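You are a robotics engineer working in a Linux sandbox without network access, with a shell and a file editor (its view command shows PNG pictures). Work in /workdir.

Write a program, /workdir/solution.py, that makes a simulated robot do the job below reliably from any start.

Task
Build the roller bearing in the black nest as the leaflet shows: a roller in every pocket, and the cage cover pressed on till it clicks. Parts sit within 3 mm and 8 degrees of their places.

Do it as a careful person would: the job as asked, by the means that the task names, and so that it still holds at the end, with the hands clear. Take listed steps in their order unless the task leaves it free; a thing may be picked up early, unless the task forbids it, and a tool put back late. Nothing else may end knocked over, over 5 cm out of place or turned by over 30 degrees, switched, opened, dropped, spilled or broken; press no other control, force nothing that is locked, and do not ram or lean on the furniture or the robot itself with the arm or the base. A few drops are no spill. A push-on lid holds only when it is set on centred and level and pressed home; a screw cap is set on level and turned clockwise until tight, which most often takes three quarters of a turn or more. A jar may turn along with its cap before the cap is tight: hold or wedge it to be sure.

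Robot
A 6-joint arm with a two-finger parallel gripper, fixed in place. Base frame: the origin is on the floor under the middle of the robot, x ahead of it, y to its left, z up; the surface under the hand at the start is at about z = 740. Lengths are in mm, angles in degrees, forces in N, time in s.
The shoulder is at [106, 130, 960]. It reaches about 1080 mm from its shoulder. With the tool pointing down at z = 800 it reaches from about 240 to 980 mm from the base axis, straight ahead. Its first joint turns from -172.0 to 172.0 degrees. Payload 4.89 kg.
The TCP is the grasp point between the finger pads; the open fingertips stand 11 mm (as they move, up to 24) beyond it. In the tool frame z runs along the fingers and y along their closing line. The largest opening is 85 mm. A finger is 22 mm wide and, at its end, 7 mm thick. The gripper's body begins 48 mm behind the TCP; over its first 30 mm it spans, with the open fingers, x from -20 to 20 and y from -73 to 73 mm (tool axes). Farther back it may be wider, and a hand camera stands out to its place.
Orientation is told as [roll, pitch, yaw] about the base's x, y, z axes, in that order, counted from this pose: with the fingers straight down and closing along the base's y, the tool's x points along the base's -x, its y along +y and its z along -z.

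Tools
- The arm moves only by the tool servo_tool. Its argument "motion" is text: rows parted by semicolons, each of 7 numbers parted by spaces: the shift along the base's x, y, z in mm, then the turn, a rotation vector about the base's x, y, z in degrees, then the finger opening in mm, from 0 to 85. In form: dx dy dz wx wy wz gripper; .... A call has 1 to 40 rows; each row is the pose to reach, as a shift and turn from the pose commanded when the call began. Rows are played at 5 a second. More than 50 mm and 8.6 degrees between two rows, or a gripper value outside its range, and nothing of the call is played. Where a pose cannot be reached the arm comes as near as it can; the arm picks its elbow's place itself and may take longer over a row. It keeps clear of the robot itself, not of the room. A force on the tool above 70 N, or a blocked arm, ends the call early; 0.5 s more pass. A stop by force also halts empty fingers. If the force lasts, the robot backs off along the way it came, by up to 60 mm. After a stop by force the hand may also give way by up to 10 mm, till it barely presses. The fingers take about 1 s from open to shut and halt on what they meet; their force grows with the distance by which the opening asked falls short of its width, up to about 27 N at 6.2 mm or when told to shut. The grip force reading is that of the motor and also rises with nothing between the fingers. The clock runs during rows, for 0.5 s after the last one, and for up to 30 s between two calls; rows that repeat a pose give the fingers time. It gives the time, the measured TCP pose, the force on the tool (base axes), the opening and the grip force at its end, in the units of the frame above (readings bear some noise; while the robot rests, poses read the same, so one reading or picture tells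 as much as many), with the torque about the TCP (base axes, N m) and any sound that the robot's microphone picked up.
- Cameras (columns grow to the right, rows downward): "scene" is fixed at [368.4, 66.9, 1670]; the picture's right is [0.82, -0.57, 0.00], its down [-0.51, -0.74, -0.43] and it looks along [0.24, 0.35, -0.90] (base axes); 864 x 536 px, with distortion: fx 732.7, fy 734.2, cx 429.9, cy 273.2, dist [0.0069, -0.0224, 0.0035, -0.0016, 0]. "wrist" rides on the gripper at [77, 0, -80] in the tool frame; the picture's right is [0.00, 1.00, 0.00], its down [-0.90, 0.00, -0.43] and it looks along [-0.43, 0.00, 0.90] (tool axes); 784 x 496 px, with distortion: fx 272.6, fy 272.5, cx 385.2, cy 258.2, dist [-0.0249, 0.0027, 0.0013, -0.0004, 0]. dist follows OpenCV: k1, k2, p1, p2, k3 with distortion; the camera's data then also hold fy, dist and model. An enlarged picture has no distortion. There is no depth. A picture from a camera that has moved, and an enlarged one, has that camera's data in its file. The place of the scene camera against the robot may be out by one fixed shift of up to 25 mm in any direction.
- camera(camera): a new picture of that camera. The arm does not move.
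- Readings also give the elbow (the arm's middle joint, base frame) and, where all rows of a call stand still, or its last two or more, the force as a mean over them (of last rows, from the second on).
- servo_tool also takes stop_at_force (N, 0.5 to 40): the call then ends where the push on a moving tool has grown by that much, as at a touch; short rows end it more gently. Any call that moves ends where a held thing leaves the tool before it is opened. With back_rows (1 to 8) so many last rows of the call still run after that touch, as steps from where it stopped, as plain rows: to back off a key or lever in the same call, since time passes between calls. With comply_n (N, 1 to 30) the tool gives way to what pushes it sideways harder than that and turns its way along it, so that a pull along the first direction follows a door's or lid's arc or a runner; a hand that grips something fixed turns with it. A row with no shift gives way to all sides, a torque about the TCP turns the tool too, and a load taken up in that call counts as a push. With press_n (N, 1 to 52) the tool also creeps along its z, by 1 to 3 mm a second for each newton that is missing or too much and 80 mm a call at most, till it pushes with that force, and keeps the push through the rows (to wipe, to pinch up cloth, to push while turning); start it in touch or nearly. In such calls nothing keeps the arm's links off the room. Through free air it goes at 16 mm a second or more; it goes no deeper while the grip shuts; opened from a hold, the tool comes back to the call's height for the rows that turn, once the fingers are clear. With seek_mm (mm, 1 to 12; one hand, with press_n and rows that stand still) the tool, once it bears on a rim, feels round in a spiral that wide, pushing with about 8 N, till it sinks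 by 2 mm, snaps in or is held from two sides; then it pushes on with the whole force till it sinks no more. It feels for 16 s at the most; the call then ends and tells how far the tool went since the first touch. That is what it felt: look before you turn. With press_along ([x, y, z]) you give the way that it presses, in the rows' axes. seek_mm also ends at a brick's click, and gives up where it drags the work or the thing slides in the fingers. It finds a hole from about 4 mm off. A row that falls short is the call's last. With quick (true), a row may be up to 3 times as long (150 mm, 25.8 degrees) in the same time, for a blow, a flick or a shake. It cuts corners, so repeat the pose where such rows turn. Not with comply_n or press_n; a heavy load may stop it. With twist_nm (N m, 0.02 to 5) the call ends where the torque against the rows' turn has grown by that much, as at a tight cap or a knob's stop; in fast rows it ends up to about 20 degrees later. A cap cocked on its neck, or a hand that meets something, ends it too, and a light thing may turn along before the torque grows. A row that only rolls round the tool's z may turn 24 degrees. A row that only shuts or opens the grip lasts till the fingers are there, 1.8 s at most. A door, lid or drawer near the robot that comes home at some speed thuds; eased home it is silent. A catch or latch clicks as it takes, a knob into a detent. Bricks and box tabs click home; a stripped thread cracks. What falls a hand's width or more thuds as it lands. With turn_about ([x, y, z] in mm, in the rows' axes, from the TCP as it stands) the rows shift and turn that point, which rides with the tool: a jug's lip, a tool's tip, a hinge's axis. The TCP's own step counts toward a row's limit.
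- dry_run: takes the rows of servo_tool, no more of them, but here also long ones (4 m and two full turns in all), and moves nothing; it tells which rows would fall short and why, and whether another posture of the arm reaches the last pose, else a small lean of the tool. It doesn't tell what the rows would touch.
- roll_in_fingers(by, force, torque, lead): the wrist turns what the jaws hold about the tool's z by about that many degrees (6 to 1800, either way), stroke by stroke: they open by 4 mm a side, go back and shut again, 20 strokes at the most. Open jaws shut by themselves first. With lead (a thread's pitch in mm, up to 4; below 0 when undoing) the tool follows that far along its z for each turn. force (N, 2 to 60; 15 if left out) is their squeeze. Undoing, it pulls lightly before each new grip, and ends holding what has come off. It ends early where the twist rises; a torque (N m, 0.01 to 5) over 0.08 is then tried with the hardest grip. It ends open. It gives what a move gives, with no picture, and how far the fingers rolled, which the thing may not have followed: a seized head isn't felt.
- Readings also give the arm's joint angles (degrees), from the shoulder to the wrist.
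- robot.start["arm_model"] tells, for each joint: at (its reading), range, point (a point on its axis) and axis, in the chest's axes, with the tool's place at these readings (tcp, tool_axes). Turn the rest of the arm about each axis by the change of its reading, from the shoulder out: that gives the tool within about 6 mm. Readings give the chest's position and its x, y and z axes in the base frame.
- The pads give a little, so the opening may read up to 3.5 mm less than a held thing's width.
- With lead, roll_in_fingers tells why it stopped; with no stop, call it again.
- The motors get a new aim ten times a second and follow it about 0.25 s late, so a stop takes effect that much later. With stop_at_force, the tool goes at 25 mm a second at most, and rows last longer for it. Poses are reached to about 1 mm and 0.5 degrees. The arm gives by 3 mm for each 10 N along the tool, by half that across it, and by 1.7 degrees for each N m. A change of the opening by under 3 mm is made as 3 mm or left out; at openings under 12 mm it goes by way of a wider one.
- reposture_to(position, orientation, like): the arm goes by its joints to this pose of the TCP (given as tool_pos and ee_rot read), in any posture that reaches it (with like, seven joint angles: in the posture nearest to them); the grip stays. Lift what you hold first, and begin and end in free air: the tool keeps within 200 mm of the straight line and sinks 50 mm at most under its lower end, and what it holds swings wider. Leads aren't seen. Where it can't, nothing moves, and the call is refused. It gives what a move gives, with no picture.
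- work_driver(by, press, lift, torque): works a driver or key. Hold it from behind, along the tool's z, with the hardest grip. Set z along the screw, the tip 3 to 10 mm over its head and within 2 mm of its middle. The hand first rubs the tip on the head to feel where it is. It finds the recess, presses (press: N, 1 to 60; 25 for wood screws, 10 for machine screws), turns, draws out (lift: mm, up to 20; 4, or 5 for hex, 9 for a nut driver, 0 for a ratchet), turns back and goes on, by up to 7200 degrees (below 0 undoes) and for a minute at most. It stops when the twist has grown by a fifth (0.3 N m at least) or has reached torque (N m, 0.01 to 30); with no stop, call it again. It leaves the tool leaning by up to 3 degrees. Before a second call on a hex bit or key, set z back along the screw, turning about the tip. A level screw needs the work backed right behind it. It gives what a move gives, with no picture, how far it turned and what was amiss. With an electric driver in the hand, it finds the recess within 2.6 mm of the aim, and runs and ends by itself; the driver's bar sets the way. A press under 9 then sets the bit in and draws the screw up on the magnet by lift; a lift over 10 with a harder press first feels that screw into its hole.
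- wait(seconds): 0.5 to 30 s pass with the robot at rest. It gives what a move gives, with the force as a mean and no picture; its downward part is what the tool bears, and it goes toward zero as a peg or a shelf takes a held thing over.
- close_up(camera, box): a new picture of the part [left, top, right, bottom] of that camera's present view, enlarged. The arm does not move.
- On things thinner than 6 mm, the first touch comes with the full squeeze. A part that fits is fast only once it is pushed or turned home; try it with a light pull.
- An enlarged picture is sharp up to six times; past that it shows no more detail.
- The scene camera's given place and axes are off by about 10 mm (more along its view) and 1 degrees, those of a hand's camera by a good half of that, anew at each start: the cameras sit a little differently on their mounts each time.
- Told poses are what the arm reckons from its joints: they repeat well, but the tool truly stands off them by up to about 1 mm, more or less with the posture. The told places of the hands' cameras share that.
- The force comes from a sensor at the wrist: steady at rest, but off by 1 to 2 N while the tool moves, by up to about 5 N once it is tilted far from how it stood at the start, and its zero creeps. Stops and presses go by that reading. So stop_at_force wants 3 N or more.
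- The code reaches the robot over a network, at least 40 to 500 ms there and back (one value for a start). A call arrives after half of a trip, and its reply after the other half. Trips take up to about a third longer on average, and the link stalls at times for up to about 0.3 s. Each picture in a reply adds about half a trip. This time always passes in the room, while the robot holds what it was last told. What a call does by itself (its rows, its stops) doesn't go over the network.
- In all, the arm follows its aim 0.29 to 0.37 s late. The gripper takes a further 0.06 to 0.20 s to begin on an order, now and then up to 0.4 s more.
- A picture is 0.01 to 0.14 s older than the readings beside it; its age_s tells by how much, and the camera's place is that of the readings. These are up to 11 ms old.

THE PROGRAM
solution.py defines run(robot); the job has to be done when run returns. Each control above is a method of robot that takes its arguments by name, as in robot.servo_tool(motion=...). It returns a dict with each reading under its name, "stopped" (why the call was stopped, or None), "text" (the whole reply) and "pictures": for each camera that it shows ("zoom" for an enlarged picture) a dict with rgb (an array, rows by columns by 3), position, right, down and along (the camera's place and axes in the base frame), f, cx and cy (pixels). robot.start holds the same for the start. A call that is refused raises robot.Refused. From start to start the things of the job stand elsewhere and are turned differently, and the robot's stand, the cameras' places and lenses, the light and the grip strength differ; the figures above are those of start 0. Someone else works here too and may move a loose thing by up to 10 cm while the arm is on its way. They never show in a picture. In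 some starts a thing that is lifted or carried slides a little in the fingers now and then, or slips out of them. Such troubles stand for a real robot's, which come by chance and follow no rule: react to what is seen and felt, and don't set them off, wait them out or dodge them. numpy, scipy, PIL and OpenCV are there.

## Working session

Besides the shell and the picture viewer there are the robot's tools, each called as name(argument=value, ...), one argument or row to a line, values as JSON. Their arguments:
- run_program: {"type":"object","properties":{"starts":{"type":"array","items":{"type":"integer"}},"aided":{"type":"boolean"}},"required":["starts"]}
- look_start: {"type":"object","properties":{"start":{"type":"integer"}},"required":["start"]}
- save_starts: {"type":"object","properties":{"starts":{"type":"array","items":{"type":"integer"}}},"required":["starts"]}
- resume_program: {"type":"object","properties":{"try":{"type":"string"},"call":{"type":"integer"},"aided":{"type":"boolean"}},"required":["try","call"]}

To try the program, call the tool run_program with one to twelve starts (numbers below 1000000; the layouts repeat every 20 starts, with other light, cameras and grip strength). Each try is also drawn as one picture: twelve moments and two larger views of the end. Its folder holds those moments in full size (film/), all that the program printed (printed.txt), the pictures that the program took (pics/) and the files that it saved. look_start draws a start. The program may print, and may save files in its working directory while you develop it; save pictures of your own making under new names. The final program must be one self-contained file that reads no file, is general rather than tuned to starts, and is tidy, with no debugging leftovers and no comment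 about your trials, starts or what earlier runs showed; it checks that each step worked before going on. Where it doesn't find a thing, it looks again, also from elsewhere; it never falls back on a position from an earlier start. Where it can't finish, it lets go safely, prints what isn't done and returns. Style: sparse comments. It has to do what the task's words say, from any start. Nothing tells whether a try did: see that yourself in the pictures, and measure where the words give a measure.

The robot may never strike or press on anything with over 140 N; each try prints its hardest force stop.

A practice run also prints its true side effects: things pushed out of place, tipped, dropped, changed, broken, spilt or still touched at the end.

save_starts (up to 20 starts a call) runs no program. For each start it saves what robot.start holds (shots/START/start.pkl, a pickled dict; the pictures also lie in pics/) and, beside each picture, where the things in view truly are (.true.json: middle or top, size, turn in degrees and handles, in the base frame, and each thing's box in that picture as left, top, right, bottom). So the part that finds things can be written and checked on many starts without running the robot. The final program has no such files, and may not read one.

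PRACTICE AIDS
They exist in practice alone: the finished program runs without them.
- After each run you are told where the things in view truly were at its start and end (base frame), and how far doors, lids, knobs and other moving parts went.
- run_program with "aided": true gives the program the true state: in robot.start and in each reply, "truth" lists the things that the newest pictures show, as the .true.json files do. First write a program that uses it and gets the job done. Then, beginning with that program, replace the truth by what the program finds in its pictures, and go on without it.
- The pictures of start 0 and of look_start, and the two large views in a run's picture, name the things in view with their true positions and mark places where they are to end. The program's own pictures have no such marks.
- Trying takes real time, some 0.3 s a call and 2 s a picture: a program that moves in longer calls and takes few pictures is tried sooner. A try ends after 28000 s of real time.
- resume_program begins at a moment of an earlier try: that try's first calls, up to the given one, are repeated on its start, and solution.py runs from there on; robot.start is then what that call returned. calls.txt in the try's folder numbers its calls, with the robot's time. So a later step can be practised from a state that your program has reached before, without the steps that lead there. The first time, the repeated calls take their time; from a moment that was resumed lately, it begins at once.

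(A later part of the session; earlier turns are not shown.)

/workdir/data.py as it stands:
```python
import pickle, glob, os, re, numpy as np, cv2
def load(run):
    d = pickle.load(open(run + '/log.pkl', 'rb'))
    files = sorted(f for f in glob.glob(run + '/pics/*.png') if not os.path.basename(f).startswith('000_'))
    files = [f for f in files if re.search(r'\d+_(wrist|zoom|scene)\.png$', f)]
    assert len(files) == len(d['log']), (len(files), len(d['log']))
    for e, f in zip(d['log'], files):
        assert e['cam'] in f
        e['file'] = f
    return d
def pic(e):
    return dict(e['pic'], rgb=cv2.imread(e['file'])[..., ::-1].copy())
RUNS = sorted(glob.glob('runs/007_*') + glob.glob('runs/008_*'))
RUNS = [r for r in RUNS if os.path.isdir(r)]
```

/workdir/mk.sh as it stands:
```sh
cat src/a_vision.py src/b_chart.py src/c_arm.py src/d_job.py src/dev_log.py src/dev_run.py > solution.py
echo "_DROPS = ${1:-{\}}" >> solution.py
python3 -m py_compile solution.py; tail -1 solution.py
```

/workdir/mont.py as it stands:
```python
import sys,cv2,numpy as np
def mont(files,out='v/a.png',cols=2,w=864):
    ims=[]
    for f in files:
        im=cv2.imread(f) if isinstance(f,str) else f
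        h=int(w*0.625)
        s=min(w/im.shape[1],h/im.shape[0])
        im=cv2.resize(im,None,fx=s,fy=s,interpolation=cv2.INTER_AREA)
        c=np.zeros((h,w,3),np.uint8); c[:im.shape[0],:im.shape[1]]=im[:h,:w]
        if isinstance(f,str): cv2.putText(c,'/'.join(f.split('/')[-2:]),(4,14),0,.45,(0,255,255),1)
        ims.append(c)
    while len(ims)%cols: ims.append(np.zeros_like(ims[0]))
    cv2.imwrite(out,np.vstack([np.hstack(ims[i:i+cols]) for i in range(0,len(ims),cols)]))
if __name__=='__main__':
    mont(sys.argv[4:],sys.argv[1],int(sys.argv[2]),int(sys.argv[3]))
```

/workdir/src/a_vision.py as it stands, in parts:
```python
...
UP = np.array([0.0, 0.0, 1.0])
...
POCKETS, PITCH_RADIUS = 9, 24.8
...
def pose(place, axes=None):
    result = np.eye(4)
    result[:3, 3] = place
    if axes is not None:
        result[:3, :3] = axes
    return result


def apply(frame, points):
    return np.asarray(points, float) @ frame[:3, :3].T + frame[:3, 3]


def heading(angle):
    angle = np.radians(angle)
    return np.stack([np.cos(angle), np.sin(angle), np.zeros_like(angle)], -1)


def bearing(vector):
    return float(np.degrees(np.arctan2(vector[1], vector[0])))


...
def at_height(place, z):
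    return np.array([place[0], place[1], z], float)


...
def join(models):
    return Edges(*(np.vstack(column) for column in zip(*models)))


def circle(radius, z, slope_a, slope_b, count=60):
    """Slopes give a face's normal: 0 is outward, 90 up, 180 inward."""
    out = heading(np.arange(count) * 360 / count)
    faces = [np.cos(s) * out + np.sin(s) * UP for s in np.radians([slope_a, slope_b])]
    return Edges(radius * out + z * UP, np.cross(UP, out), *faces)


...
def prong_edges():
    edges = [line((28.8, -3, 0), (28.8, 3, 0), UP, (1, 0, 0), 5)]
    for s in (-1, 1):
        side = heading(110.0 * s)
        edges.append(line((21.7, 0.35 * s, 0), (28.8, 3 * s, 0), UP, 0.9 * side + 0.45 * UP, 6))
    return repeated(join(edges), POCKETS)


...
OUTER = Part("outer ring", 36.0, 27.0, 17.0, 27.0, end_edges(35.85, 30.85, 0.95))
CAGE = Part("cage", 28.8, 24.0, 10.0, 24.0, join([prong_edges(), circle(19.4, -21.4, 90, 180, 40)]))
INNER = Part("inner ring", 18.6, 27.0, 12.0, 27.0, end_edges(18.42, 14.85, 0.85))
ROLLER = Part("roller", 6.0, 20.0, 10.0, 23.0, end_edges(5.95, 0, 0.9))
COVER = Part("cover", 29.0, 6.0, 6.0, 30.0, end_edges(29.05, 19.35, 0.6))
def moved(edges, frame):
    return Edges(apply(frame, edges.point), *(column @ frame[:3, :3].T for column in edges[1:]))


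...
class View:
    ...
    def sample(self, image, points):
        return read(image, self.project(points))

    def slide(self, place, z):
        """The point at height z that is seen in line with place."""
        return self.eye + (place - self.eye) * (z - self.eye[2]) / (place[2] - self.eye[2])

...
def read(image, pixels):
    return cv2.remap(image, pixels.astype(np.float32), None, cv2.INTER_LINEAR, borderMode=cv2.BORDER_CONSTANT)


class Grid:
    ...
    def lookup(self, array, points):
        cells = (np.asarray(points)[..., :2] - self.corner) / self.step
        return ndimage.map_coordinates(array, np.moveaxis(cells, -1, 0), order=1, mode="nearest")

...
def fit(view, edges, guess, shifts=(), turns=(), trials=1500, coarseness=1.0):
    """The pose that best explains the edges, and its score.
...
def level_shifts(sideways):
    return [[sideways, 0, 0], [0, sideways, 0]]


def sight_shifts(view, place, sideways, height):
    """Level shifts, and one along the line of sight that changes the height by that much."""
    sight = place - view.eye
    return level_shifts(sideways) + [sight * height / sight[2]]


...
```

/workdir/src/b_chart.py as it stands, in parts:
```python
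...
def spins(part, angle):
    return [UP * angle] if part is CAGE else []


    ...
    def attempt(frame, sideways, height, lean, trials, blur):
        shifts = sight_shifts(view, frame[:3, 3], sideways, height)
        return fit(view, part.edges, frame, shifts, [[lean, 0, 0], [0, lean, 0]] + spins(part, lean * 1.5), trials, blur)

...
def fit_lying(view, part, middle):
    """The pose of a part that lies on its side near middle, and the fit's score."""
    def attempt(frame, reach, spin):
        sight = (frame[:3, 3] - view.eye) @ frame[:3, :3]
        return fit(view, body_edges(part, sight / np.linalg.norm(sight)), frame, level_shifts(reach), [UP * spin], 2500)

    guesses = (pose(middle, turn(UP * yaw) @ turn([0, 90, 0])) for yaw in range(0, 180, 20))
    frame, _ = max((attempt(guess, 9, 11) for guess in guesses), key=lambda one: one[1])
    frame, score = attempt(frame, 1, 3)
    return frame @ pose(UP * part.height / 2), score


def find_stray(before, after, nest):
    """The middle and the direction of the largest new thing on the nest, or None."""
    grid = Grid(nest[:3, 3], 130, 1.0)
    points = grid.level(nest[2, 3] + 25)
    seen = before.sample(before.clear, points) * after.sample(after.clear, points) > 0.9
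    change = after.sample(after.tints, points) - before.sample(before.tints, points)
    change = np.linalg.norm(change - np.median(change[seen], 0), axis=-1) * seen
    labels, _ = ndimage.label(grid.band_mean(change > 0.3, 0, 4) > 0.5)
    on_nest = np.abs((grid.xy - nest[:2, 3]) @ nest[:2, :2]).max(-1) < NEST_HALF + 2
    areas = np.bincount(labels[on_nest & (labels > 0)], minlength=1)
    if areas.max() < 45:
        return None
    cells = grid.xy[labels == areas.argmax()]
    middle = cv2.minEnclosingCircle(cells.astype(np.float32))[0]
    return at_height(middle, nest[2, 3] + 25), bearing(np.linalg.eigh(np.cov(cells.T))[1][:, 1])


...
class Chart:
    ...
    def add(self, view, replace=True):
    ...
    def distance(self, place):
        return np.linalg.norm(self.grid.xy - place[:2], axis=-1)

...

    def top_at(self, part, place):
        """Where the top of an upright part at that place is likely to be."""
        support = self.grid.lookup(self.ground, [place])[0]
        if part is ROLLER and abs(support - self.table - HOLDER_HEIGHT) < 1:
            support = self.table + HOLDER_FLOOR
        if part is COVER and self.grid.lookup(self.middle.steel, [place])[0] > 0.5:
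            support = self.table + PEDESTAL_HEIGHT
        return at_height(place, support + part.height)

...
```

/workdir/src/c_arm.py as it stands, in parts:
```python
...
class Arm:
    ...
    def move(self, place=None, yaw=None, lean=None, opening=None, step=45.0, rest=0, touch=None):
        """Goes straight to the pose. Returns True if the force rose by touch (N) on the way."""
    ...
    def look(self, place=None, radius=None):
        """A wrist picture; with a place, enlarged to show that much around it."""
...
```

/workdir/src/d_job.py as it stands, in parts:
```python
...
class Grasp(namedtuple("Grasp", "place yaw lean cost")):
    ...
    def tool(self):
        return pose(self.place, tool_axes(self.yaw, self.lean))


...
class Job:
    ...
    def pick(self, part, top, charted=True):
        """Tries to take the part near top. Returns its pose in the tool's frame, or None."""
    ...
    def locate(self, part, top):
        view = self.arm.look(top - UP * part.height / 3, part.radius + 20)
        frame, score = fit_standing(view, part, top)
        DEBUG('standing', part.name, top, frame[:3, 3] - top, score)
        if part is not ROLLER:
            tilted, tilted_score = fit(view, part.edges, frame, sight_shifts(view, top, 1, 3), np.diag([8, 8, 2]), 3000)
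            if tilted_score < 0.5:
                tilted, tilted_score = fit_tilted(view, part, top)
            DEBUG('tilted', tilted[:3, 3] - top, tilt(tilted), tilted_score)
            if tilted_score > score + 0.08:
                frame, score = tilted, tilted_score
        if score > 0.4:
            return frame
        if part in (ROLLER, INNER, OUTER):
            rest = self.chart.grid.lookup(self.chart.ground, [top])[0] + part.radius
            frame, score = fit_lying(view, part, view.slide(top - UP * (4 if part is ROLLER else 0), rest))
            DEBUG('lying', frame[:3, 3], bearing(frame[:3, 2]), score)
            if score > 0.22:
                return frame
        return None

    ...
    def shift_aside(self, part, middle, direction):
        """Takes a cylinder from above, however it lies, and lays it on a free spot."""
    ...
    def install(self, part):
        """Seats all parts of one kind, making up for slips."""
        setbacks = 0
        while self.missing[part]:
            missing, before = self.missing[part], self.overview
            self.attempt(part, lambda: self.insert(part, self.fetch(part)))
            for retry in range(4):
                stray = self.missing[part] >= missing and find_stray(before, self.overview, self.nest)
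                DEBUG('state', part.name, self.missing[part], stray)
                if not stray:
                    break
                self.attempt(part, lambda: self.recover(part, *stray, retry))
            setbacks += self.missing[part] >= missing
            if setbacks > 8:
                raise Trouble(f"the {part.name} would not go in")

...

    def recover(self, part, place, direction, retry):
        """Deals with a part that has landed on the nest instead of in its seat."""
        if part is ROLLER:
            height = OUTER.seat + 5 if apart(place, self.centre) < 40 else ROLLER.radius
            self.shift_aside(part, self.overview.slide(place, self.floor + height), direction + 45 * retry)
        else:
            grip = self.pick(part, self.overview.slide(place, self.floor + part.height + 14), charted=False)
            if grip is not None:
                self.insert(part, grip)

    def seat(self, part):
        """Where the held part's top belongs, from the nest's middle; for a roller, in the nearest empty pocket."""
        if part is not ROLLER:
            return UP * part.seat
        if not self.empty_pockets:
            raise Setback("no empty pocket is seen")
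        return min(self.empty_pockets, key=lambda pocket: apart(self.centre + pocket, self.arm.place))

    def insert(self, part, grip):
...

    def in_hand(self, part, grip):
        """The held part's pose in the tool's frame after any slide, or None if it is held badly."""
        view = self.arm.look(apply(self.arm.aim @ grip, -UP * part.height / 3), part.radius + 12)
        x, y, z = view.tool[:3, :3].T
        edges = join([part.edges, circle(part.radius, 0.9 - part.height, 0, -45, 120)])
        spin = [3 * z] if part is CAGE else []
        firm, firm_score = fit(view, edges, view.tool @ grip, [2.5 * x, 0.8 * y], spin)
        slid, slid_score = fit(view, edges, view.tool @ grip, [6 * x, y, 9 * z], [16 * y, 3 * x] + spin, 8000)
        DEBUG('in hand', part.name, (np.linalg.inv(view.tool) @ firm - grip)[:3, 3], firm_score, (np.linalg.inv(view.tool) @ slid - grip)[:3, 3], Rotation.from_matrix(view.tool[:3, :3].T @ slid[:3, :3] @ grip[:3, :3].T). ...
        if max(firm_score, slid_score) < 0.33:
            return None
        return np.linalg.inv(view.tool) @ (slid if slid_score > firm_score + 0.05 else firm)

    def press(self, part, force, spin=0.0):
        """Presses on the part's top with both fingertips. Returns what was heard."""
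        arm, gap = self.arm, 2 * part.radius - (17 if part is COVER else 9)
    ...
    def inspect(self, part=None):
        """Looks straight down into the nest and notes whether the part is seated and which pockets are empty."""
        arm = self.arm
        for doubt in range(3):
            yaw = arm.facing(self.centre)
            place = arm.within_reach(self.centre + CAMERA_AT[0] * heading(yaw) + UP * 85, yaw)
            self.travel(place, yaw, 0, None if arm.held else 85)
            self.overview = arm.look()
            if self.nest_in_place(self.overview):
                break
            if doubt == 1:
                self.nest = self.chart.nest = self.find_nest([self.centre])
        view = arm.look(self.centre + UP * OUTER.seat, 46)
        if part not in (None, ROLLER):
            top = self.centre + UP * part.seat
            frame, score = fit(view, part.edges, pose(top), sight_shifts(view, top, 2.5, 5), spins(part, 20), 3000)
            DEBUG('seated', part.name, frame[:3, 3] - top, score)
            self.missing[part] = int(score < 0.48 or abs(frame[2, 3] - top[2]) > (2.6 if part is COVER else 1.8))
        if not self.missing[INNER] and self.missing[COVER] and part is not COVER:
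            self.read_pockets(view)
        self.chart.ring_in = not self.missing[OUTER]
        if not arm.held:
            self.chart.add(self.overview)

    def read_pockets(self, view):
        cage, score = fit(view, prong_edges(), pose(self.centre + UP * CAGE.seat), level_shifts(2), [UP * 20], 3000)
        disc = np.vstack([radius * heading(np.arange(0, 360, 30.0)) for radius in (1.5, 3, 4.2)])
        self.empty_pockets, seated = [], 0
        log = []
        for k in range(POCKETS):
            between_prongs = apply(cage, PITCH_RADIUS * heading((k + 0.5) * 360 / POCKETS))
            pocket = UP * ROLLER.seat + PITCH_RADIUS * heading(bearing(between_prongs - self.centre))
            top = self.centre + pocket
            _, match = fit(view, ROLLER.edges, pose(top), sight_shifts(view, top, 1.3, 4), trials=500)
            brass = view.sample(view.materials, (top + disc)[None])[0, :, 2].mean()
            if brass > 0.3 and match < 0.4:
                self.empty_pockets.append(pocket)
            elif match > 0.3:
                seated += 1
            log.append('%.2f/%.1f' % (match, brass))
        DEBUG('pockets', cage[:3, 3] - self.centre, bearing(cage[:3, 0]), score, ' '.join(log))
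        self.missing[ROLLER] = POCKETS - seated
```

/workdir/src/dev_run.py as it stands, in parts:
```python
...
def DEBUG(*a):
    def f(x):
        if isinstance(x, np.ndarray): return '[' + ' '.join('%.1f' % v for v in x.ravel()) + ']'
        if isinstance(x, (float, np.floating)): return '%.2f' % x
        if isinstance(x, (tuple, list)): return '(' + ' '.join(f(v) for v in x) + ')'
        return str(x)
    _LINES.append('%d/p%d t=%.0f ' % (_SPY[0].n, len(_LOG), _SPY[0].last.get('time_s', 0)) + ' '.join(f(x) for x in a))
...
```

```bash
cd /workdir; cat > brief.sh <<'E'
for r in "$@"; do echo == $r; python3 - $r <<'P'
import sys,re
for l in open(sys.argv[1]+'/debug.txt'):
    l=l.rstrip(); w=l.split()
    try: last=float(w[-1].rstrip(')'))
    except: last=None
    if 'nest check' in l and last>0.4: continue
    if ' again ' in l and last>0.45: continue
    if re.search(r' gap ',l) and min(abs(last-x) for x in (12,72,57.3,36.5))<0.9: continue
    if re.search(r'state .* False',l): continue
    if ' pockets ' in l:
        v=[tuple(map(float,x.split('/'))) for x in w[-9:]]
        if all((m>0.5 and b<0.25) or (m<0.28 and b>0.35) for m,b in v): continue
    if re.search(r'insert .*False',l): continue
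    if ' choose ' in l and last is not None and last<9: continue
    if ' standing ' in l and re.search(r' 0.0\] 0\.[5-8]',l): continue
    if ' tilted ' in l and last>0.5 and float(w[-2])<2: continue
    if ' in hand ' in l:
        m=re.findall(r'\] (0\.\d\d)',l)
        if float(m[1])<float(m[0])+0.05 and float(m[0])>0.42: continue
    if ' seated ' in l and last>0.55 and abs(float(w[-2].rstrip(']')))<1.5: continue
    if 'heard=snap' in l or ' mount ' in l and last<0.13 or ' nest [' in l and last>0.5: continue
    if 'SETBACK induced' in l: continue
    print(re.sub(r' t=\d+','',l).replace('stopped in row','row').replace(': the force on the tool changed by as much','')[:140])
P
done
E
sh brief.sh runs/011_*
```

```text
== runs/011_start0
42/p20 in hand outer ring [3.0 0.0 0.0] 0.23 [0.5 0.2 5.1] [0.1 -0.4 0.0] 0.52
95/p39 INDUCED DROP roller 72.26
99/p41 state roller 9 None
119/p50 standing roller [620.8 487.6 760.0] [10.4 8.3 -19.2] 0.26
119/p50 lying [631.8 494.5 746.0] 28.13 0.32
119/p50 choose [623.0 489.8 746.0] None
124/p50 spot (418.30 420.06 740.00) 35.48 4.32
127/p50 set down [0.0 0.0 0.0]
141/p54 INDUCED DROP roller 12.28
145/p56 state roller 8 ([594.8 375.3 785.0] 156.44)
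145/p56 choose [588.7 378.1 766.0] ([582.3 380.9 785.6] -23.56 0 39.19)
145/p56 choose [588.7 378.1 766.0] None
150/p56 spot (502.30 477.06 740.00) 5.27 3.40
153/p56 set down [0.0 0.0 0.0]
160/p59 state roller 8 None
180/p68 standing roller [782.8 300.1 760.0] [0.1 0.2 3.5] 0.58
187/p69 INDUCED DROP roller 64.62
191/p71 state roller 7 None
194/p73 standing roller [751.3 295.6 760.0] [11.0 -2.1 -19.2] 0.23
194/p73 lying [752.6 306.4 746.0] 112.05 0.48
194/p73 choose [756.3 297.1 746.0] ([749.7 313.5 764.6] 112.00 -52.00 50.43)
199/p73 spot (695.80 -40.44 740.00) -15.79 6.86
202/p73 set down [0.0 0.0 0.0]
234/p84 INDUCED DROP roller 56.28
238/p86 state roller 6 ([573.6 414.6 785.0] 150.88)
238/p86 choose [564.6 422.9 766.0] ([564.6 422.9 785.4] 60.88 0 18.84)
242/p86 gap 0.00
247/p88 state roller 6 ([573.9 414.7 785.0] 150.88)
247/p88 choose [564.9 423.0 766.0] ([571.6 424.9 785.6] 15.88 0 9.29)
247/p88 choose [564.9 423.0 766.0] ([564.9 423.0 785.4] 105.88 0 11.58)
251/p88 gap 0.00
256/p90 state roller 6 ([574.0 415.6 785.0] 149.38)
256/p90 choose [565.1 424.1 766.0] ([565.1 424.1 785.6] 59.38 0 13.66)
260/p90 gap 0.00
265/p92 state roller 6 ([573.7 414.5 785.0] 150.29)
265/p92 choose [564.7 422.9 766.0] ([571.5 424.7 785.4] 15.29 0 14.91)
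269/p92 gap 0.00
277/p96 standing roller [548.8 432.1 760.0] [13.3 -1.8 -19.2] 0.20
277/p96 lying [544.3 437.5 746.0] 152.77 0.33
280/p97 again [0.2 0.3 0.0] 0.42
283/p97 spot (506.80 475.56 740.00) 34.93 0.92
287/p97 set down [0.0 0.0 0.0]
301/p101 INDUCED DROP roller 26.63
305/p103 state roller 6 ([581.1 405.9 785.0] 136.19)
   [308] row 7 a [572.6, 413.3, 802.6] [0.0, -1.7, 1.8] heard=None
308/p103 touched [-0.5 0.2 17.2]
313/p105 state roller 6 ([581.2 406.2 785.0] 136.95)
318/p105 spot (505.30 472.56 740.00) 34.78 1.80
321/p105 set down [0.0 0.0 0.0]
328/p108 state roller 6 ([573.7 414.5 785.0] 151.45)
332/p108 gap 0.00
337/p110 state roller 6 ([573.8 414.2 785.0] 152.13)
341/p110 gap 0.00
366/p121 standing roller [416.8 418.6 760.0] [9.4 8.6 -19.2] 0.23
366/p121 lying [426.9 426.3 746.0] 34.19 0.31
369/p122 again [-0.3 1.2 0.0] 0.36
372/p122 spot (433.30 432.06 740.00) 65.59 0.91
376/p122 set down [0.0 0.0 0.0]
454/p153 standing roller [689.8 -38.9 760.0] [17.5 -2.9 -19.2] 0.25
454/p153 lying [687.4 -37.0 746.0] 162.41 0.30
457/p154 again [0.7 1.0 0.0] 0.40
460/p154 spot (713.80 -44.94 740.00) -15.74 0.02
464/p154 set down [0.0 0.0 0.0]
485/p162 pockets [-0.6 0.0 24.0] 10.33 0.73 0.60/0.0 0.61/0.0 0.65/0.0 0.65/0.0 0.59/0.0 0.65/0.0 0.48/0.0 0.65/0.0 0.69/0.0
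506/p169 press (636.90 359.80 812.50) snap
== runs/011_start12
   [39] row 7: the held thing left the tool; the commande [384.6, -431.0, 824.6] [0.2, 0.0, -0.6] heard=None
39/p18 SETBACK the part slipped out [384.6 -431.0 824.6]
43/p20 seated outer ring [1.5 -0.6 -6.0] 0.31
43/p20 state outer ring 1 None
67/p31 in hand outer ring [0.9 -0.2 0.0] 0.39 [0.4 -0.2 0.8] [-0.2 -0.1 0.0] 0.53
83/p37 nest check [0.0 -0.1 0.0] -0.39 0.38
124/p54 pockets [0.2 -0.2 24.0] 5.58 0.83 0.20/0.9 0.18/0.9 0.19/0.8 0.16/0.8 0.50/0.0 0.15/0.6 0.17/0.4 0.20/0.5 0.19/1.0
   [133] row 7: the held thing left the tool; the commande [423.8, -689.0, 833.1] [-0.4, 0.0, -1.2] heard=None
133/p57 SETBACK the part slipped out [423.8 -689.0 833.1]
137/p59 pockets [0.2 -0.3 24.0] 5.59 0.82 0.19/0.9 0.17/0.9 0.17/0.8 0.16/0.8 0.40/0.0 0.15/0.6 0.16/0.5 0.19/0.5 0.17/1.0
137/p59 state roller 8 None
154/p66 pockets [0.2 -0.3 24.0] 5.58 0.82 0.20/0.9 0.18/0.9 0.18/0.8 0.17/0.8 0.49/0.0 0.15/0.6 0.17/0.4 0.19/0.5 0.64/0.0
157/p68 standing roller [410.9 -683.4 760.0] [0.4 -2.2 0.0] 0.16
157/p68 lying [395.2 -685.0 746.0] 170.67 0.40
157/p68 choose [405.0 -686.7 746.0] None
157/p68 choose [405.0 -686.7 746.0] ([412.0 -687.8 765.6] -9.33 0 22.81)
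157/p68 choose [405.0 -686.7 746.0] ([405.0 -686.7 765.4] -99.33 0 16.08)
161/p68 gap 20.00
162/p68 spot (310.37 -440.38 740.00) -75.70 5.72
165/p68 set down [0.0 0.0 0.0]
197/p79 INDUCED DROP roller 5.08
201/p81 pockets [0.1 -0.2 24.0] 5.46 0.81 0.18/0.0 0.18/0.8 0.18/0.8 0.17/0.8 0.43/0.0 0.18/0.6 0.59/0.0 0.19/0.4 0.62/0.0
201/p81 state roller 6 ([513.0 -609.9 785.0] -148.37)
201/p81 choose [512.2 -610.6 792.0] ([518.5 -606.7 814.4] -148.37 18 52.42)
201/p81 choose [512.2 -610.6 792.0] ([512.5 -611.2 814.2] -58.37 -18 53.42)
206/p81 spot (502.37 -447.88 740.00) -27.63 4.09
   [209] row 12  [495.6, -444.1, 772.9] [-0.6, 0.6, 0.8] heard=None
209/p81 set down [-0.2 0.3 5.4]
216/p84 pockets [-0.0 -0.2 24.0] 5.58 0.81 0.19/0.9 0.18/0.9 0.17/0.9 0.18/0.9 0.37/0.0 0.15/0.6 0.62/0.0 0.18/0.4 0.65/0.0
216/p84 state roller 6 None
219/p86 standing roller [503.9 -446.4 760.0] [8.9 -9.7 -19.1] 0.22
219/p86 lying [497.1 -445.5 746.0] 152.60 0.41
222/p87 again [-0.5 -0.1 0.0] 0.37
225/p87 spot (520.37 -450.88 740.00) -56.39 0.15
229/p87 set down [0.0 0.0 0.0]
243/p91 INDUCED DROP roller 26.39
247/p93 pockets [-0.1 -0.1 24.0] 5.55 0.81 0.19/0.9 0.17/0.9 0.17/0.9 0.17/0.9 0.45/0.0 0.17/0.6 0.59/0.0 0.18/0.4 0.64/0.0
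247/p93 state roller 6 None
257/p96 INDUCED DROP roller 52.37
261/p98 pockets [0.0 -0.1 24.0] 5.57 0.81 0.19/0.9 0.17/0.9 0.16/0.9 0.17/0.9 0.40/0.0 0.18/0.6 0.60/0.0 0.19/0.4 0.63/0.0
261/p98 state roller 6 ([421.2 -610.9 785.0] -170.17)
261/p98 choose [411.3 -609.1 766.0] ([411.3 -609.1 785.4] -80.17 0 12.34)
265/p98 gap 0.00
270/p100 pockets [-0.1 -0.0 24.0] 5.56 0.82 0.20/0.9 0.18/0.9 0.18/0.8 0.18/0.9 0.43/0.0 0.18/0.6 0.62/0.0 0.18/0.5 0.63/0.0
270/p100 state roller 6 ([421.4 -610.4 785.0] -170.51)
270/p100 choose [411.5 -608.7 766.0] ([411.5 -608.7 785.4] -35.51 0 26.15)
274/p100 gap 0.00
279/p102 pockets [-0.1 -0.0 24.0] 5.54 0.81 0.19/0.9 0.17/0.9 0.18/0.9 0.17/0.9 0.45/0.0 0.16/0.6 0.58/0.0 0.18/0.4 0.64/0.0
279/p102 state roller 6 ([421.1 -610.5 785.0] -170.87)
279/p102 choose [411.1 -608.7 766.0] ([404.2 -609.9 785.4] 9.13 0 11.90)
283/p102 gap 0.00
288/p104 pockets [-0.0 -0.1 24.0] 5.56 0.81 0.20/0.9 0.18/0.9 0.18/0.9 0.18/0.9 0.45/0.0 0.16/0.6 0.61/0.0 0.17/0.4 0.64/0.0
288/p104 state roller 6 ([421.1 -610.5 785.0] -171.59)
288/p104 choose [411.2 -608.9 766.0] ([411.2 -608.9 785.6] -36.59 0 17.79)
292/p104 gap 0.00
297/p106 pockets [-0.0 -0.1 24.0] 5.56 0.81 0.20/0.9 0.17/0.9 0.17/0.8 0.17/0.9 0.42/0.0 0.17/0.6 0.61/0.0 0.18/0.4 0.63/0.0
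297/p106 choose [401.9 -608.4 760.0] ([401.4 -608.3 775.1] -15.00 -6 16.84)
308/p109 INDUCED DROP roller 36.15
312/p111 pockets [0.0 -0.1 24.0] 5.57 0.81 0.20/0.9 0.17/0.9 0.17/0.9 0.18/0.9 0.44/0.0 0.18/0.6 0.62/0.0 0.20/0.4 0.63/0.0
312/p111 state roller 6 None
329/p118 pockets [0.2 -0.3 24.0] 5.55 0.81 0.21/0.9 0.18/0.8 0.18/0.8 0.47/0.0 0.43/0.0 0.16/0.6 0.59/0.0 0.20/0.5 0.62/0.0
   [338] row 7: the held thing left the tool; the commande [365.3, -666.6, 833.5] [-0.7, 0.6, -0.3] heard=None
338/p121 SETBACK the part slipped out [365.3 -666.6 833.5]
342/p123 pockets [0.1 -0.3 24.0] 5.54 0.81 0.20/0.9 0.18/0.8 0.18/0.8 0.47/0.0 0.42/0.0 0.16/0.6 0.58/0.0 0.20/0.4 0.64/0.0
342/p123 state roller 5 None
359/p130 pockets [0.1 -0.2 24.0] 5.33 0.80 0.21/0.9 0.18/0.8 0.17/0.8 0.47/0.0 0.46/0.0 0.57/0.0 0.58/0.0 0.18/0.5 0.63/0.0
362/p132 standing roller [292.4 -671.4 760.0] [4.6 -9.3 -19.2] 0.21
362/p132 lying [282.1 -672.5 746.0] 160.73 0.35
365/p133 again [0.6 -0.0 0.0] 0.41
368/p133 spot (262.37 -657.88 740.00) -84.11 0.36
372/p133 set down [0.0 0.0 0.0]
379/p136 standing roller [394.4 -599.4 760.0] [9.1 -5.2 -19.2] 0.23
379/p136 lying [404.5 -603.1 746.0] -7.32 0.42
382/p137 again [0.1 0.7 0.0] 0.37
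385/p137 spot (382.37 -506.38 740.00) -70.40 1.85
389/p137 set down [0.0 0.0 0.0]
410/p145 pockets [-0.1 -0.3 24.0] 5.57 0.79 0.22/0.9 0.19/0.8 0.65/0.0 0.50/0.0 0.46/0.0 0.57/0.0 0.62/0.0 0.19/0.4 0.65/0.0
427/p152 pockets [-0.2 -0.0 24.0] 5.40 0.79 0.22/0.9 0.18/0.8 0.65/0.0 0.49/0.0 0.48/0.0 0.54/0.0 0.58/0.0 0.67/0.0 0.68/0.0
430/p154 standing roller [307.4 -434.4 760.0] [-0.7 8.0 0.0] 0.15
430/p154 lying [307.0 -430.3 746.0] 106.35 0.28
433/p155 again [-0.4 -0.2 0.0] 0.32
436/p155 spot (314.87 -456.88 740.00) -135.66 1.81
440/p155 set down [0.0 0.0 0.0]
455/p161 in hand roller [0.3 -0.1 -0.0] 0.47 [5.1 0.1 -9.2] [0.2 1.3 0.0] 0.53
   [457] row 10  [504.7, -602.2, 821.5] [0.6, 0.8, 0.5] heard=None
457/p161 insert roller [505.0 -602.2 812.5] True 8.95
461/p163 in hand roller [-0.9 1.0 -0.0] 0.30 [5.9 0.2 -7.3] [-3.6 -13.4 -0.0] 0.44
   [463] row 5 a [505.9, -607.0, 822.0] [0.3, 0.7, 0.1] heard=None
463/p163 insert roller [506.3 -607.5 814.1] True 7.93
466/p165 in hand roller [2.9 -0.9 -0.0] 0.34 [-4.5 -0.3 6.5] [2.5 12.1 0.0] 0.47
   [468] row 4 a [506.1, -603.2, 815.4] [1.4, 2.5, 0.9] heard=None
468/p165 insert roller [506.1 -605.1 812.3] True 3.10
472/p167 in hand roller [0.9 -0.3 0.0] 0.30 [0.9 0.4 -4.6] [0.9 11.2 -0.0] 0.60
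   [474] row 5 a [504.8, -603.4, 819.0] [-0.2, 1.0, 0.9] heard=None
474/p167 insert roller [505.1 -603.4 814.0] True 5.03
477/p169 in hand roller [-0.0 -0.0 0.0] 0.41 [-7.2 -1.2 10.8] [-2.8 7.4 -0.0] 0.52
484/p171 pockets [-0.2 -0.0 24.0] 5.34 0.80 0.21/0.9 0.66/0.0 0.65/0.0 0.50/0.0 0.42/0.0 0.59/0.0 0.60/0.0 0.65/0.0 0.65/0.0
487/p173 standing roller [521.9 -533.4 760.0] [-5.5 -7.1 -13.2] 0.21
487/p173 lying [527.9 -528.6 746.0] 45.72 0.38
490/p174 again [-0.4 -0.1 0.0] 0.35
493/p174 spot (572.87 -483.88 740.00) -54.28 1.12
497/p174 set down [0.0 0.0 0.0]
518/p182 pockets [-0.2 -0.1 24.0] 5.35 0.79 0.71/0.0 0.66/0.0 0.64/0.0 0.50/0.0 0.44/0.0 0.59/0.0 0.60/0.0 0.63/0.0 0.66/0.0
540/p189 press (492.40 -620.90 812.90) snap
== runs/011_start15
111/p46 INDUCED DROP roller 14.02
115/p48 state roller 8 ([537.1 580.6 785.0] 104.17)
115/p48 choose [543.3 580.1 766.0] None
115/p48 choose [543.3 580.1 766.0] ([550.0 581.8 785.4] 14.17 0 23.06)
120/p48 spot (481.95 354.18 740.00) 25.99 4.75
123/p48 set down [0.0 0.0 0.0]
130/p51 state roller 8 None
140/p54 INDUCED DROP roller 25.11
144/p56 state roller 8 ([455.9 637.1 785.0] 132.83)
144/p56 choose [451.3 644.1 766.0] None
149/p56 spot (376.95 453.18 740.00) 101.06 5.90
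   [152] row 13  [377.6, 453.2, 765.6] [-0.5, 0.0, 0.1] heard=None
152/p56 set down [0.7 0.0 0.3]
159/p59 state roller 8 None
169/p62 INDUCED DROP roller 5.30
173/p64 state roller 8 None
238/p88 INDUCED DROP roller 54.17
242/p90 state roller 5 None
245/p92 standing roller [586.9 604.7 760.0] [-12.9 -8.9 19.2] 0.21
245/p92 lying [594.4 614.6 746.0] 71.02 0.42
245/p92 choose [591.1 605.1 746.0] ([585.4 588.5 764.6] -109.00 -52.00 68.40)
245/p92 choose [591.1 605.1 746.0] ([588.8 598.5 765.6] 71.02 0 16.76)
245/p92 choose [591.1 605.1 746.0] ([591.1 605.1 765.4] -18.98 0 10.57)
249/p92 gap 20.00
250/p92 spot (438.45 429.18 740.00) 5.10 5.56
   [253] row 13  [438.0, 429.4, 765.7] [0.3, -0.4, 0.6] heard=None
253/p92 set down [-0.4 0.2 0.6]
260/p95 standing roller [436.9 429.2 760.0] [-5.2 -1.7 0.0] 0.19
260/p95 lying [448.1 433.6 746.0] 4.49 0.43
263/p96 again [-0.0 -1.1 0.0] 0.37
266/p96 spot (435.45 424.68 740.00) 34.90 0.44
270/p96 set down [0.0 0.0 0.0]
284/p100 INDUCED DROP roller 55.43
288/p102 state roller 5 None
305/p109 choose [681.4 724.7 760.0] ([681.4 718.2 776.5] 90.00 27 21.22)
308/p111 choose [682.0 725.2 760.0] ([682.0 722.5 776.3] 90.00 18 15.46)
   [318] row 11  [506.2, 600.8, 822.2] [-0.7, -0.1, 0.1] heard=None
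318/p114 insert roller [506.2 601.7 814.5] True 7.68
328/p118 pockets [-0.2 -0.5 24.0] 20.26 0.82 0.44/0.0 0.16/0.7 0.17/0.8 0.62/0.0 0.67/0.0 0.71/0.0 0.64/0.0 0.66/0.0 0.19/0.6
345/p125 pockets [-0.2 -0.5 24.0] 20.22 0.82 0.41/0.0 0.16/0.7 0.14/0.8 0.61/0.0 0.66/0.0 0.67/0.0 0.61/0.0 0.67/0.0 0.61/0.0
365/p134 standing roller [463.9 498.2 760.0] [0.3 17.9 -19.2] 0.19
365/p134 lying [462.7 515.2 746.0] 100.75 0.42
368/p135 again [-2.0 -0.9 0.0] 0.37
372/p135 spot (465.45 429.18 740.00) 33.56 1.16
   [376] row 13  [449.3, 419.3, 769.2] [-0.9, -0.4, 1.1] heard=None
376/p135 set down [-0.3 -0.1 1.3]
397/p143 pockets [-0.4 -0.6 24.0] 20.61 0.80 0.46/0.0 0.61/0.0 0.65/0.0 0.66/0.0 0.67/0.0 0.71/0.0 0.62/0.0 0.68/0.0 0.61/0.0
408/p147 nest check [-0.2 -0.0 0.0] 0.26 0.39
418/p150 press (490.10 587.70 811.70) snap
```

```bash
cd /workdir; grep -E "^4(4[0-9]|5[0-9])/" runs/011_start12/debug.txt | cut -c1-150; cat > show.py <<'E'
import sys
from data import *
from mont import mont
run,cols,w=sys.argv[1:4]
d=load('runs/'+run)
mont([d['log'][int(n)-1]['file'] for n in sys.argv[4:]],'v/a.png',int(cols),int(w))
E
python3 show.py 011_start12 3 520 159 161 163 167 84 81
```

```text
440/p155 t=762 set down [0.0 0.0 0.0]
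444/p156 t=768 choose [314.9 -455.4 760.0] ([314.9 -455.4 774.1] -75.00 0 0.02)
447/p158 t=772 standing roller [313.4 -453.9 760.0] [0.7 -1.9 0.0] 0.57
447/p158 t=772 choose [314.0 -455.7 760.0] ([314.0 -455.7 774.1] -75.00 0 0.02)
449/p159 t=774 again [0.1 -0.2 0.0] 0.61
451/p159 t=779 gap 12.00
454/p160 t=784 nest check [-0.5 0.0 0.0] -0.12 0.67
455/p161 t=784 in hand roller [0.3 -0.1 -0.0] 0.47 [5.1 0.1 -9.2] [0.2 1.3 0.0] 0.53
457/p161 t=789 insert roller [505.0 -602.2 812.5] True 8.95
```

View /workdir/v/a.png

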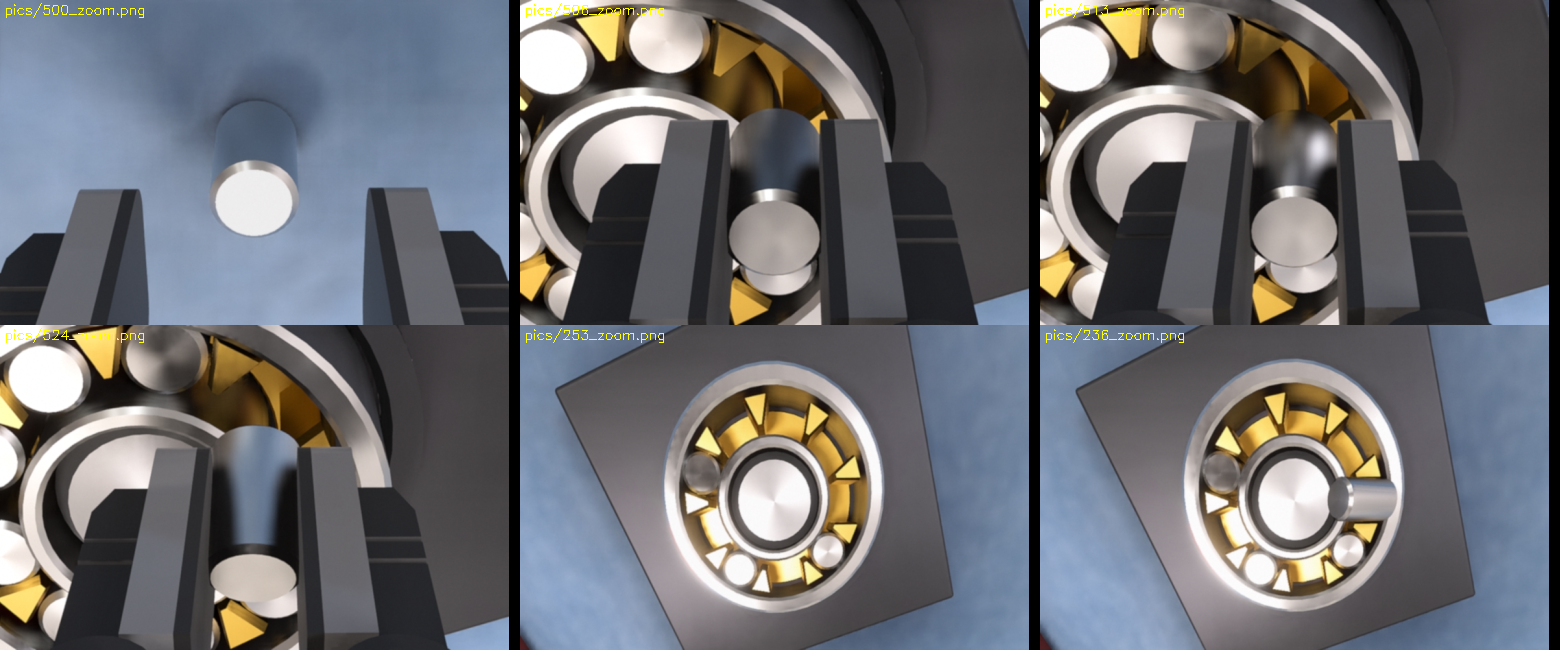

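```bash
cd /workdir; grep -h "in hand" runs/009_*/debug.txt | head -3; python3 - <<'E'
import glob,re,numpy as np
for f in sorted(glob.glob('runs/009_*/debug.txt')+glob.glob('runs/010_*/debug.txt')):
    for l in open(f):
        if 'in hand' in l:
            v=np.array(l.split('[')[1].split(']')[0].split(),float)
            if abs(v[0]+0.73*v[2])>1.3: print(f[5:17],l.strip()[:120])
E
grep -h "in hand" runs/011_*/debug.txt | grep -v roller | cut -c1-120
```

```text
39/p16 t=72 in hand outer ring [-0.1 0.2 0.3] 0.54 [-0.1 0.3 0.3] [0.2 0.3 0.0] 0.54
55/p21 t=99 in hand cage [0.7 -0.1 0.4] 0.66 [0.7 -0.1 0.4] [-0.1 -0.1 0.0] 0.66
70/p25 t=126 in hand inner ring [-0.2 0.3 0.5] 0.68 [-0.2 0.3 0.5] [0.0 0.3 0.0] 0.68
009_start46/ 55/p21 t=95 in hand cage [0.8 0.3 0.8] 0.22 [1.0 -0.4 3.6] [-1.0 1.4 0.7] 0.60
010_start46/ 275/p114 t=430 in hand cover 0.61 [1.4 -0.0 0.0] [0.0 -0.2 0.0] 0.61
010_start61/ 130/p54 t=239 in hand roller 0.39 [1.7 0.1 0.6] [-0.1 -0.9 0.0] 0.52
42/p20 t=77 in hand outer ring [3.0 0.0 0.0] 0.23 [0.5 0.2 5.1] [0.1 -0.4 0.0] 0.52
60/p27 t=106 in hand cage [0.5 0.4 0.0] 0.62 [0.6 0.4 0.1] [-0.0 -0.4 0.1] 0.64
78/p34 t=137 in hand inner ring [-0.3 0.3 -0.0] 0.60 [-0.1 0.2 -0.1] [-0.3 -0.7 0.0] 0.63
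497/p167 t=933 in hand cover [0.1 0.1 -0.0] 0.58 [0.4 0.1 -0.4] [0.1 -0.1 -0.0] 0.59
67/p31 t=109 in hand outer ring [0.9 -0.2 0.0] 0.39 [0.4 -0.2 0.8] [-0.2 -0.1 0.0] 0.53
84/p38 t=135 in hand cage [0.1 -0.4 0.0] 0.61 [0.4 -0.4 -0.4] [0.1 -0.1 0.2] 0.62
101/p45 t=162 in hand inner ring [-0.4 -0.1 0.0] 0.58 [-0.2 -0.1 -0.3] [0.1 -0.7 0.0] 0.61
530/p187 t=904 in hand cover [-0.1 -0.1 0.0] 0.59 [0.2 -0.1 -0.6] [-0.7 -0.0 -0.0] 0.61
43/p20 t=72 in hand outer ring [0.3 -0.3 0.0] 0.52 [0.4 -0.3 -0.1] [0.1 -0.4 -0.0] 0.56
60/p27 t=98 in hand cage [0.3 -0.5 0.0] 0.62 [0.4 -0.5 -0.1] [0.4 -0.5 0.2] 0.64
77/p34 t=125 in hand inner ring [0.5 -0.3 0.0] 0.60 [0.4 -0.2 0.1] [-0.1 -0.8 0.0] 0.63
409/p148 t=644 in hand cover [-0.1 -0.3 0.0] 0.62 [0.0 -0.3 -0.2] [0.4 -0.3 0.0] 0.63
```

```bash
cd /workdir; cat > ed.py <<'E'
A,B,C,D='src/a_vision.py','src/b_chart.py','src/c_arm.py','src/d_job.py'
def sub(path, old, new):
    s=open(path).read(); assert s.count(old)==1, (path, old, s.count(old)); open(path,'w').write(s.replace(old,new))
def method(path, name, new):
    """replace a whole def by name"""
    import re
    s=open(path).read()
    m=re.search(r'^( *)def %s\(.*?(?=^\1def |^\1# -----|^\1@|^class |^# -----|\Z)'%name, s, re.S|re.M); assert m, name
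    tail=re.search(r'\n*\Z', m.group(0)).group(0)
    open(path,'w').write(s[:m.start()]+new.strip('\n')+tail+s[m.end():])
E
python3 - <<'E'
from ed import *
method(D,'in_hand','''
    def in_hand(self, part, grip):
        """The held part's pose in the tool's frame after any slide, or None if it is held badly."""
        view = self.arm.look(apply(self.arm.aim @ grip, -UP * part.height / 3), part.radius + 12)
        x, y, z = view.tool[:3, :3].T
        pivot = pose(-UP * part.depth / 2)
        edges = moved(join([part.edges, circle(part.radius, 0.9 - part.height, 0, -45, 120)]), np.linalg.inv(pivot))
        guess, spin = view.tool @ grip @ pivot, spins(part, 3)
        firm, firm_score = fit(view, edges, guess, [2 * x, 0.8 * y, 0.4 * z], [y] + spin)
        slid, slid_score = fit(view, edges, guess, [(1 if part is ROLLER else 3) * x, y, 9 * z], [20 * y, 3 * x] + spin, 8000)
        DEBUG('in hand', part.name, view.tool[:3, :3].T @ (firm - guess)[:3, 3], firm_score, view.tool[:3, :3].T @ (slid - guess)[:3, 3], view.tool[:3, :3].T @ Rotation.from_matrix(slid[:3, :3] @ guess[:3, :3].T).as_rotvec(degrees=True), slid_score)
        if max(firm_score, slid_score) < 0.33:
            return None
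        return np.linalg.inv(view.tool) @ (slid if slid_score > firm_score + 0.04 else firm) @ np.linalg.inv(pivot)
''')
method(D,'recover','''
    def recover(self, part, place, direction, retry):
        """Deals with a part that has landed on or against the nest instead of in its seat."""
        for _ in range(2):
            place = self.overview.slide(place, self.chart.ground_at(place) + min(part.height / 2, part.radius))
        if part is ROLLER and retry % 2:
            self.shift_aside(part, place, direction + 30 * (retry // 2))
        else:
            grip = self.pick(part, at_height(place, self.chart.ground_at(place, part.radius - 5) + part.height), False)
            if grip is not None:
                self.insert(part, grip)
''')
sub(D,'''            for retry in range(4):''','''            for retry in range(6):''')
sub(B,'''    def top_at(self, part, place):''','''    def ground_at(self, place, radius=0.0):
        """The highest ground within that radius of the place."""
        return float(self.ground[self.distance(place) <= radius + self.grid.step].max(initial=self.table))

    def top_at(self, part, place):''')
sub(B,'''support = self.grid.lookup(self.ground, [place])[0]''','''support = self.ground_at(place)''')
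sub(D,'''            rest = self.chart.grid.lookup(self.chart.ground, [top])[0] + part.radius
            frame, score = fit_lying(view, part, view.slide(top - UP * (4 if part is ROLLER else 0), rest))''',
'''            frame, score = fit_lying(view, part, at_height(top, self.chart.ground_at(top) + part.radius))''')
sub(B,'''level_shifts(reach), [UP * spin], 2500)''','''level_shifts(reach), [UP * spin], 400 * reach + 1000)''')
sub(B,'''attempt(guess, 9, 11)''','''attempt(guess, 12, 11)''')
sub(D,'''            self.read_pockets(view)
        self.chart.ring_in = not self.missing[OUTER]
        if not arm.held:
            self.chart.add(self.overview)
''','''            self.read_pockets(view)
''')
sub(D,'''        view = arm.look(self.centre + UP * OUTER.seat, 46)
''','''        view = arm.look(self.centre + UP * OUTER.seat, 46)
''')
sub(D,'''        if not self.missing[INNER] and self.missing[COVER] and part is not COVER:
''','''        self.chart.ring_in = not self.missing[OUTER]
        if not arm.held:
            self.chart.add(self.overview)
        if not self.missing[INNER] and part is not COVER and self.missing[COVER]:
''')
method(D,'read_pockets','''
    def read_pockets(self, view):
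        """Counts the seated rollers. An empty pocket shows its brass floor; a doubtful one gets more looks."""
        arm = self.arm
        cage, _ = fit(view, prong_edges(), pose(self.centre + UP * CAGE.seat), level_shifts(2), [UP * 20], 3000)
        gaps = apply(cage, PITCH_RADIUS * heading((np.arange(POCKETS) + 0.5) * 360 / POCKETS)) - self.centre
        pockets = [UP * ROLLER.seat + PITCH_RADIUS * heading(bearing(gap)) for gap in gaps]
        looks = [[pocket_look(view, self.centre + pocket) for pocket in pockets]]
        for side in (30, -60, None):
            roller, brass = np.max(looks, 0).T
            if side is None or np.all((roller > 0.4) | (brass > 0.3)):
                break
            arm.move(arm.place + side * heading(arm.yaw + 90), rest=1)
            view = arm.look(self.centre + UP * OUTER.seat, 46)
            looks.append([pocket_look(view, self.centre + pocket) for pocket in pockets])
        DEBUG('pockets', len(looks), cage[:3, 3] - self.centre, bearing(cage[:3, 0]), ' '.join('%.2f/%.1f' % x for x in zip(roller, brass)))
        seated = roller > np.where(brass > 0.2, 0.42, 0.32)
        self.empty_pockets = [pocket for pocket, empty in zip(pockets, ~seated & (brass > 0.15)) if empty]
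        self.missing[ROLLER] = int(np.sum(~seated))
''')
sub(B,'''def find_stray(''','''def pocket_look(view, top):
    """How well a seated roller fits at top, and how much brass shows there."""
    disc = np.vstack([radius * heading(np.arange(0, 360, 30.0)) for radius in (1.5, 3, 4.2)])
    _, score = fit(view, ROLLER.edges, pose(top), sight_shifts(view, top, 1.3, 4), trials=500)
    return score, view.sample(view.materials, (top + disc)[None])[0, :, 2].mean()


def find_stray(''')
E
sh mk.sh "{'outer ring': (2, 1, (0, 70)), 'cage': (2, 1, (0, 70)), 'inner ring': (2, 1, (0, 70)), 'cover': (2, 1, (0, 70))}"
```

```text
_DROPS = {'outer ring': (2, 1, (0, 70)), 'cage': (2, 1, (0, 70)), 'inner ring': (2, 1, (0, 70)), 'cover': (2, 1, (0, 70))}
```

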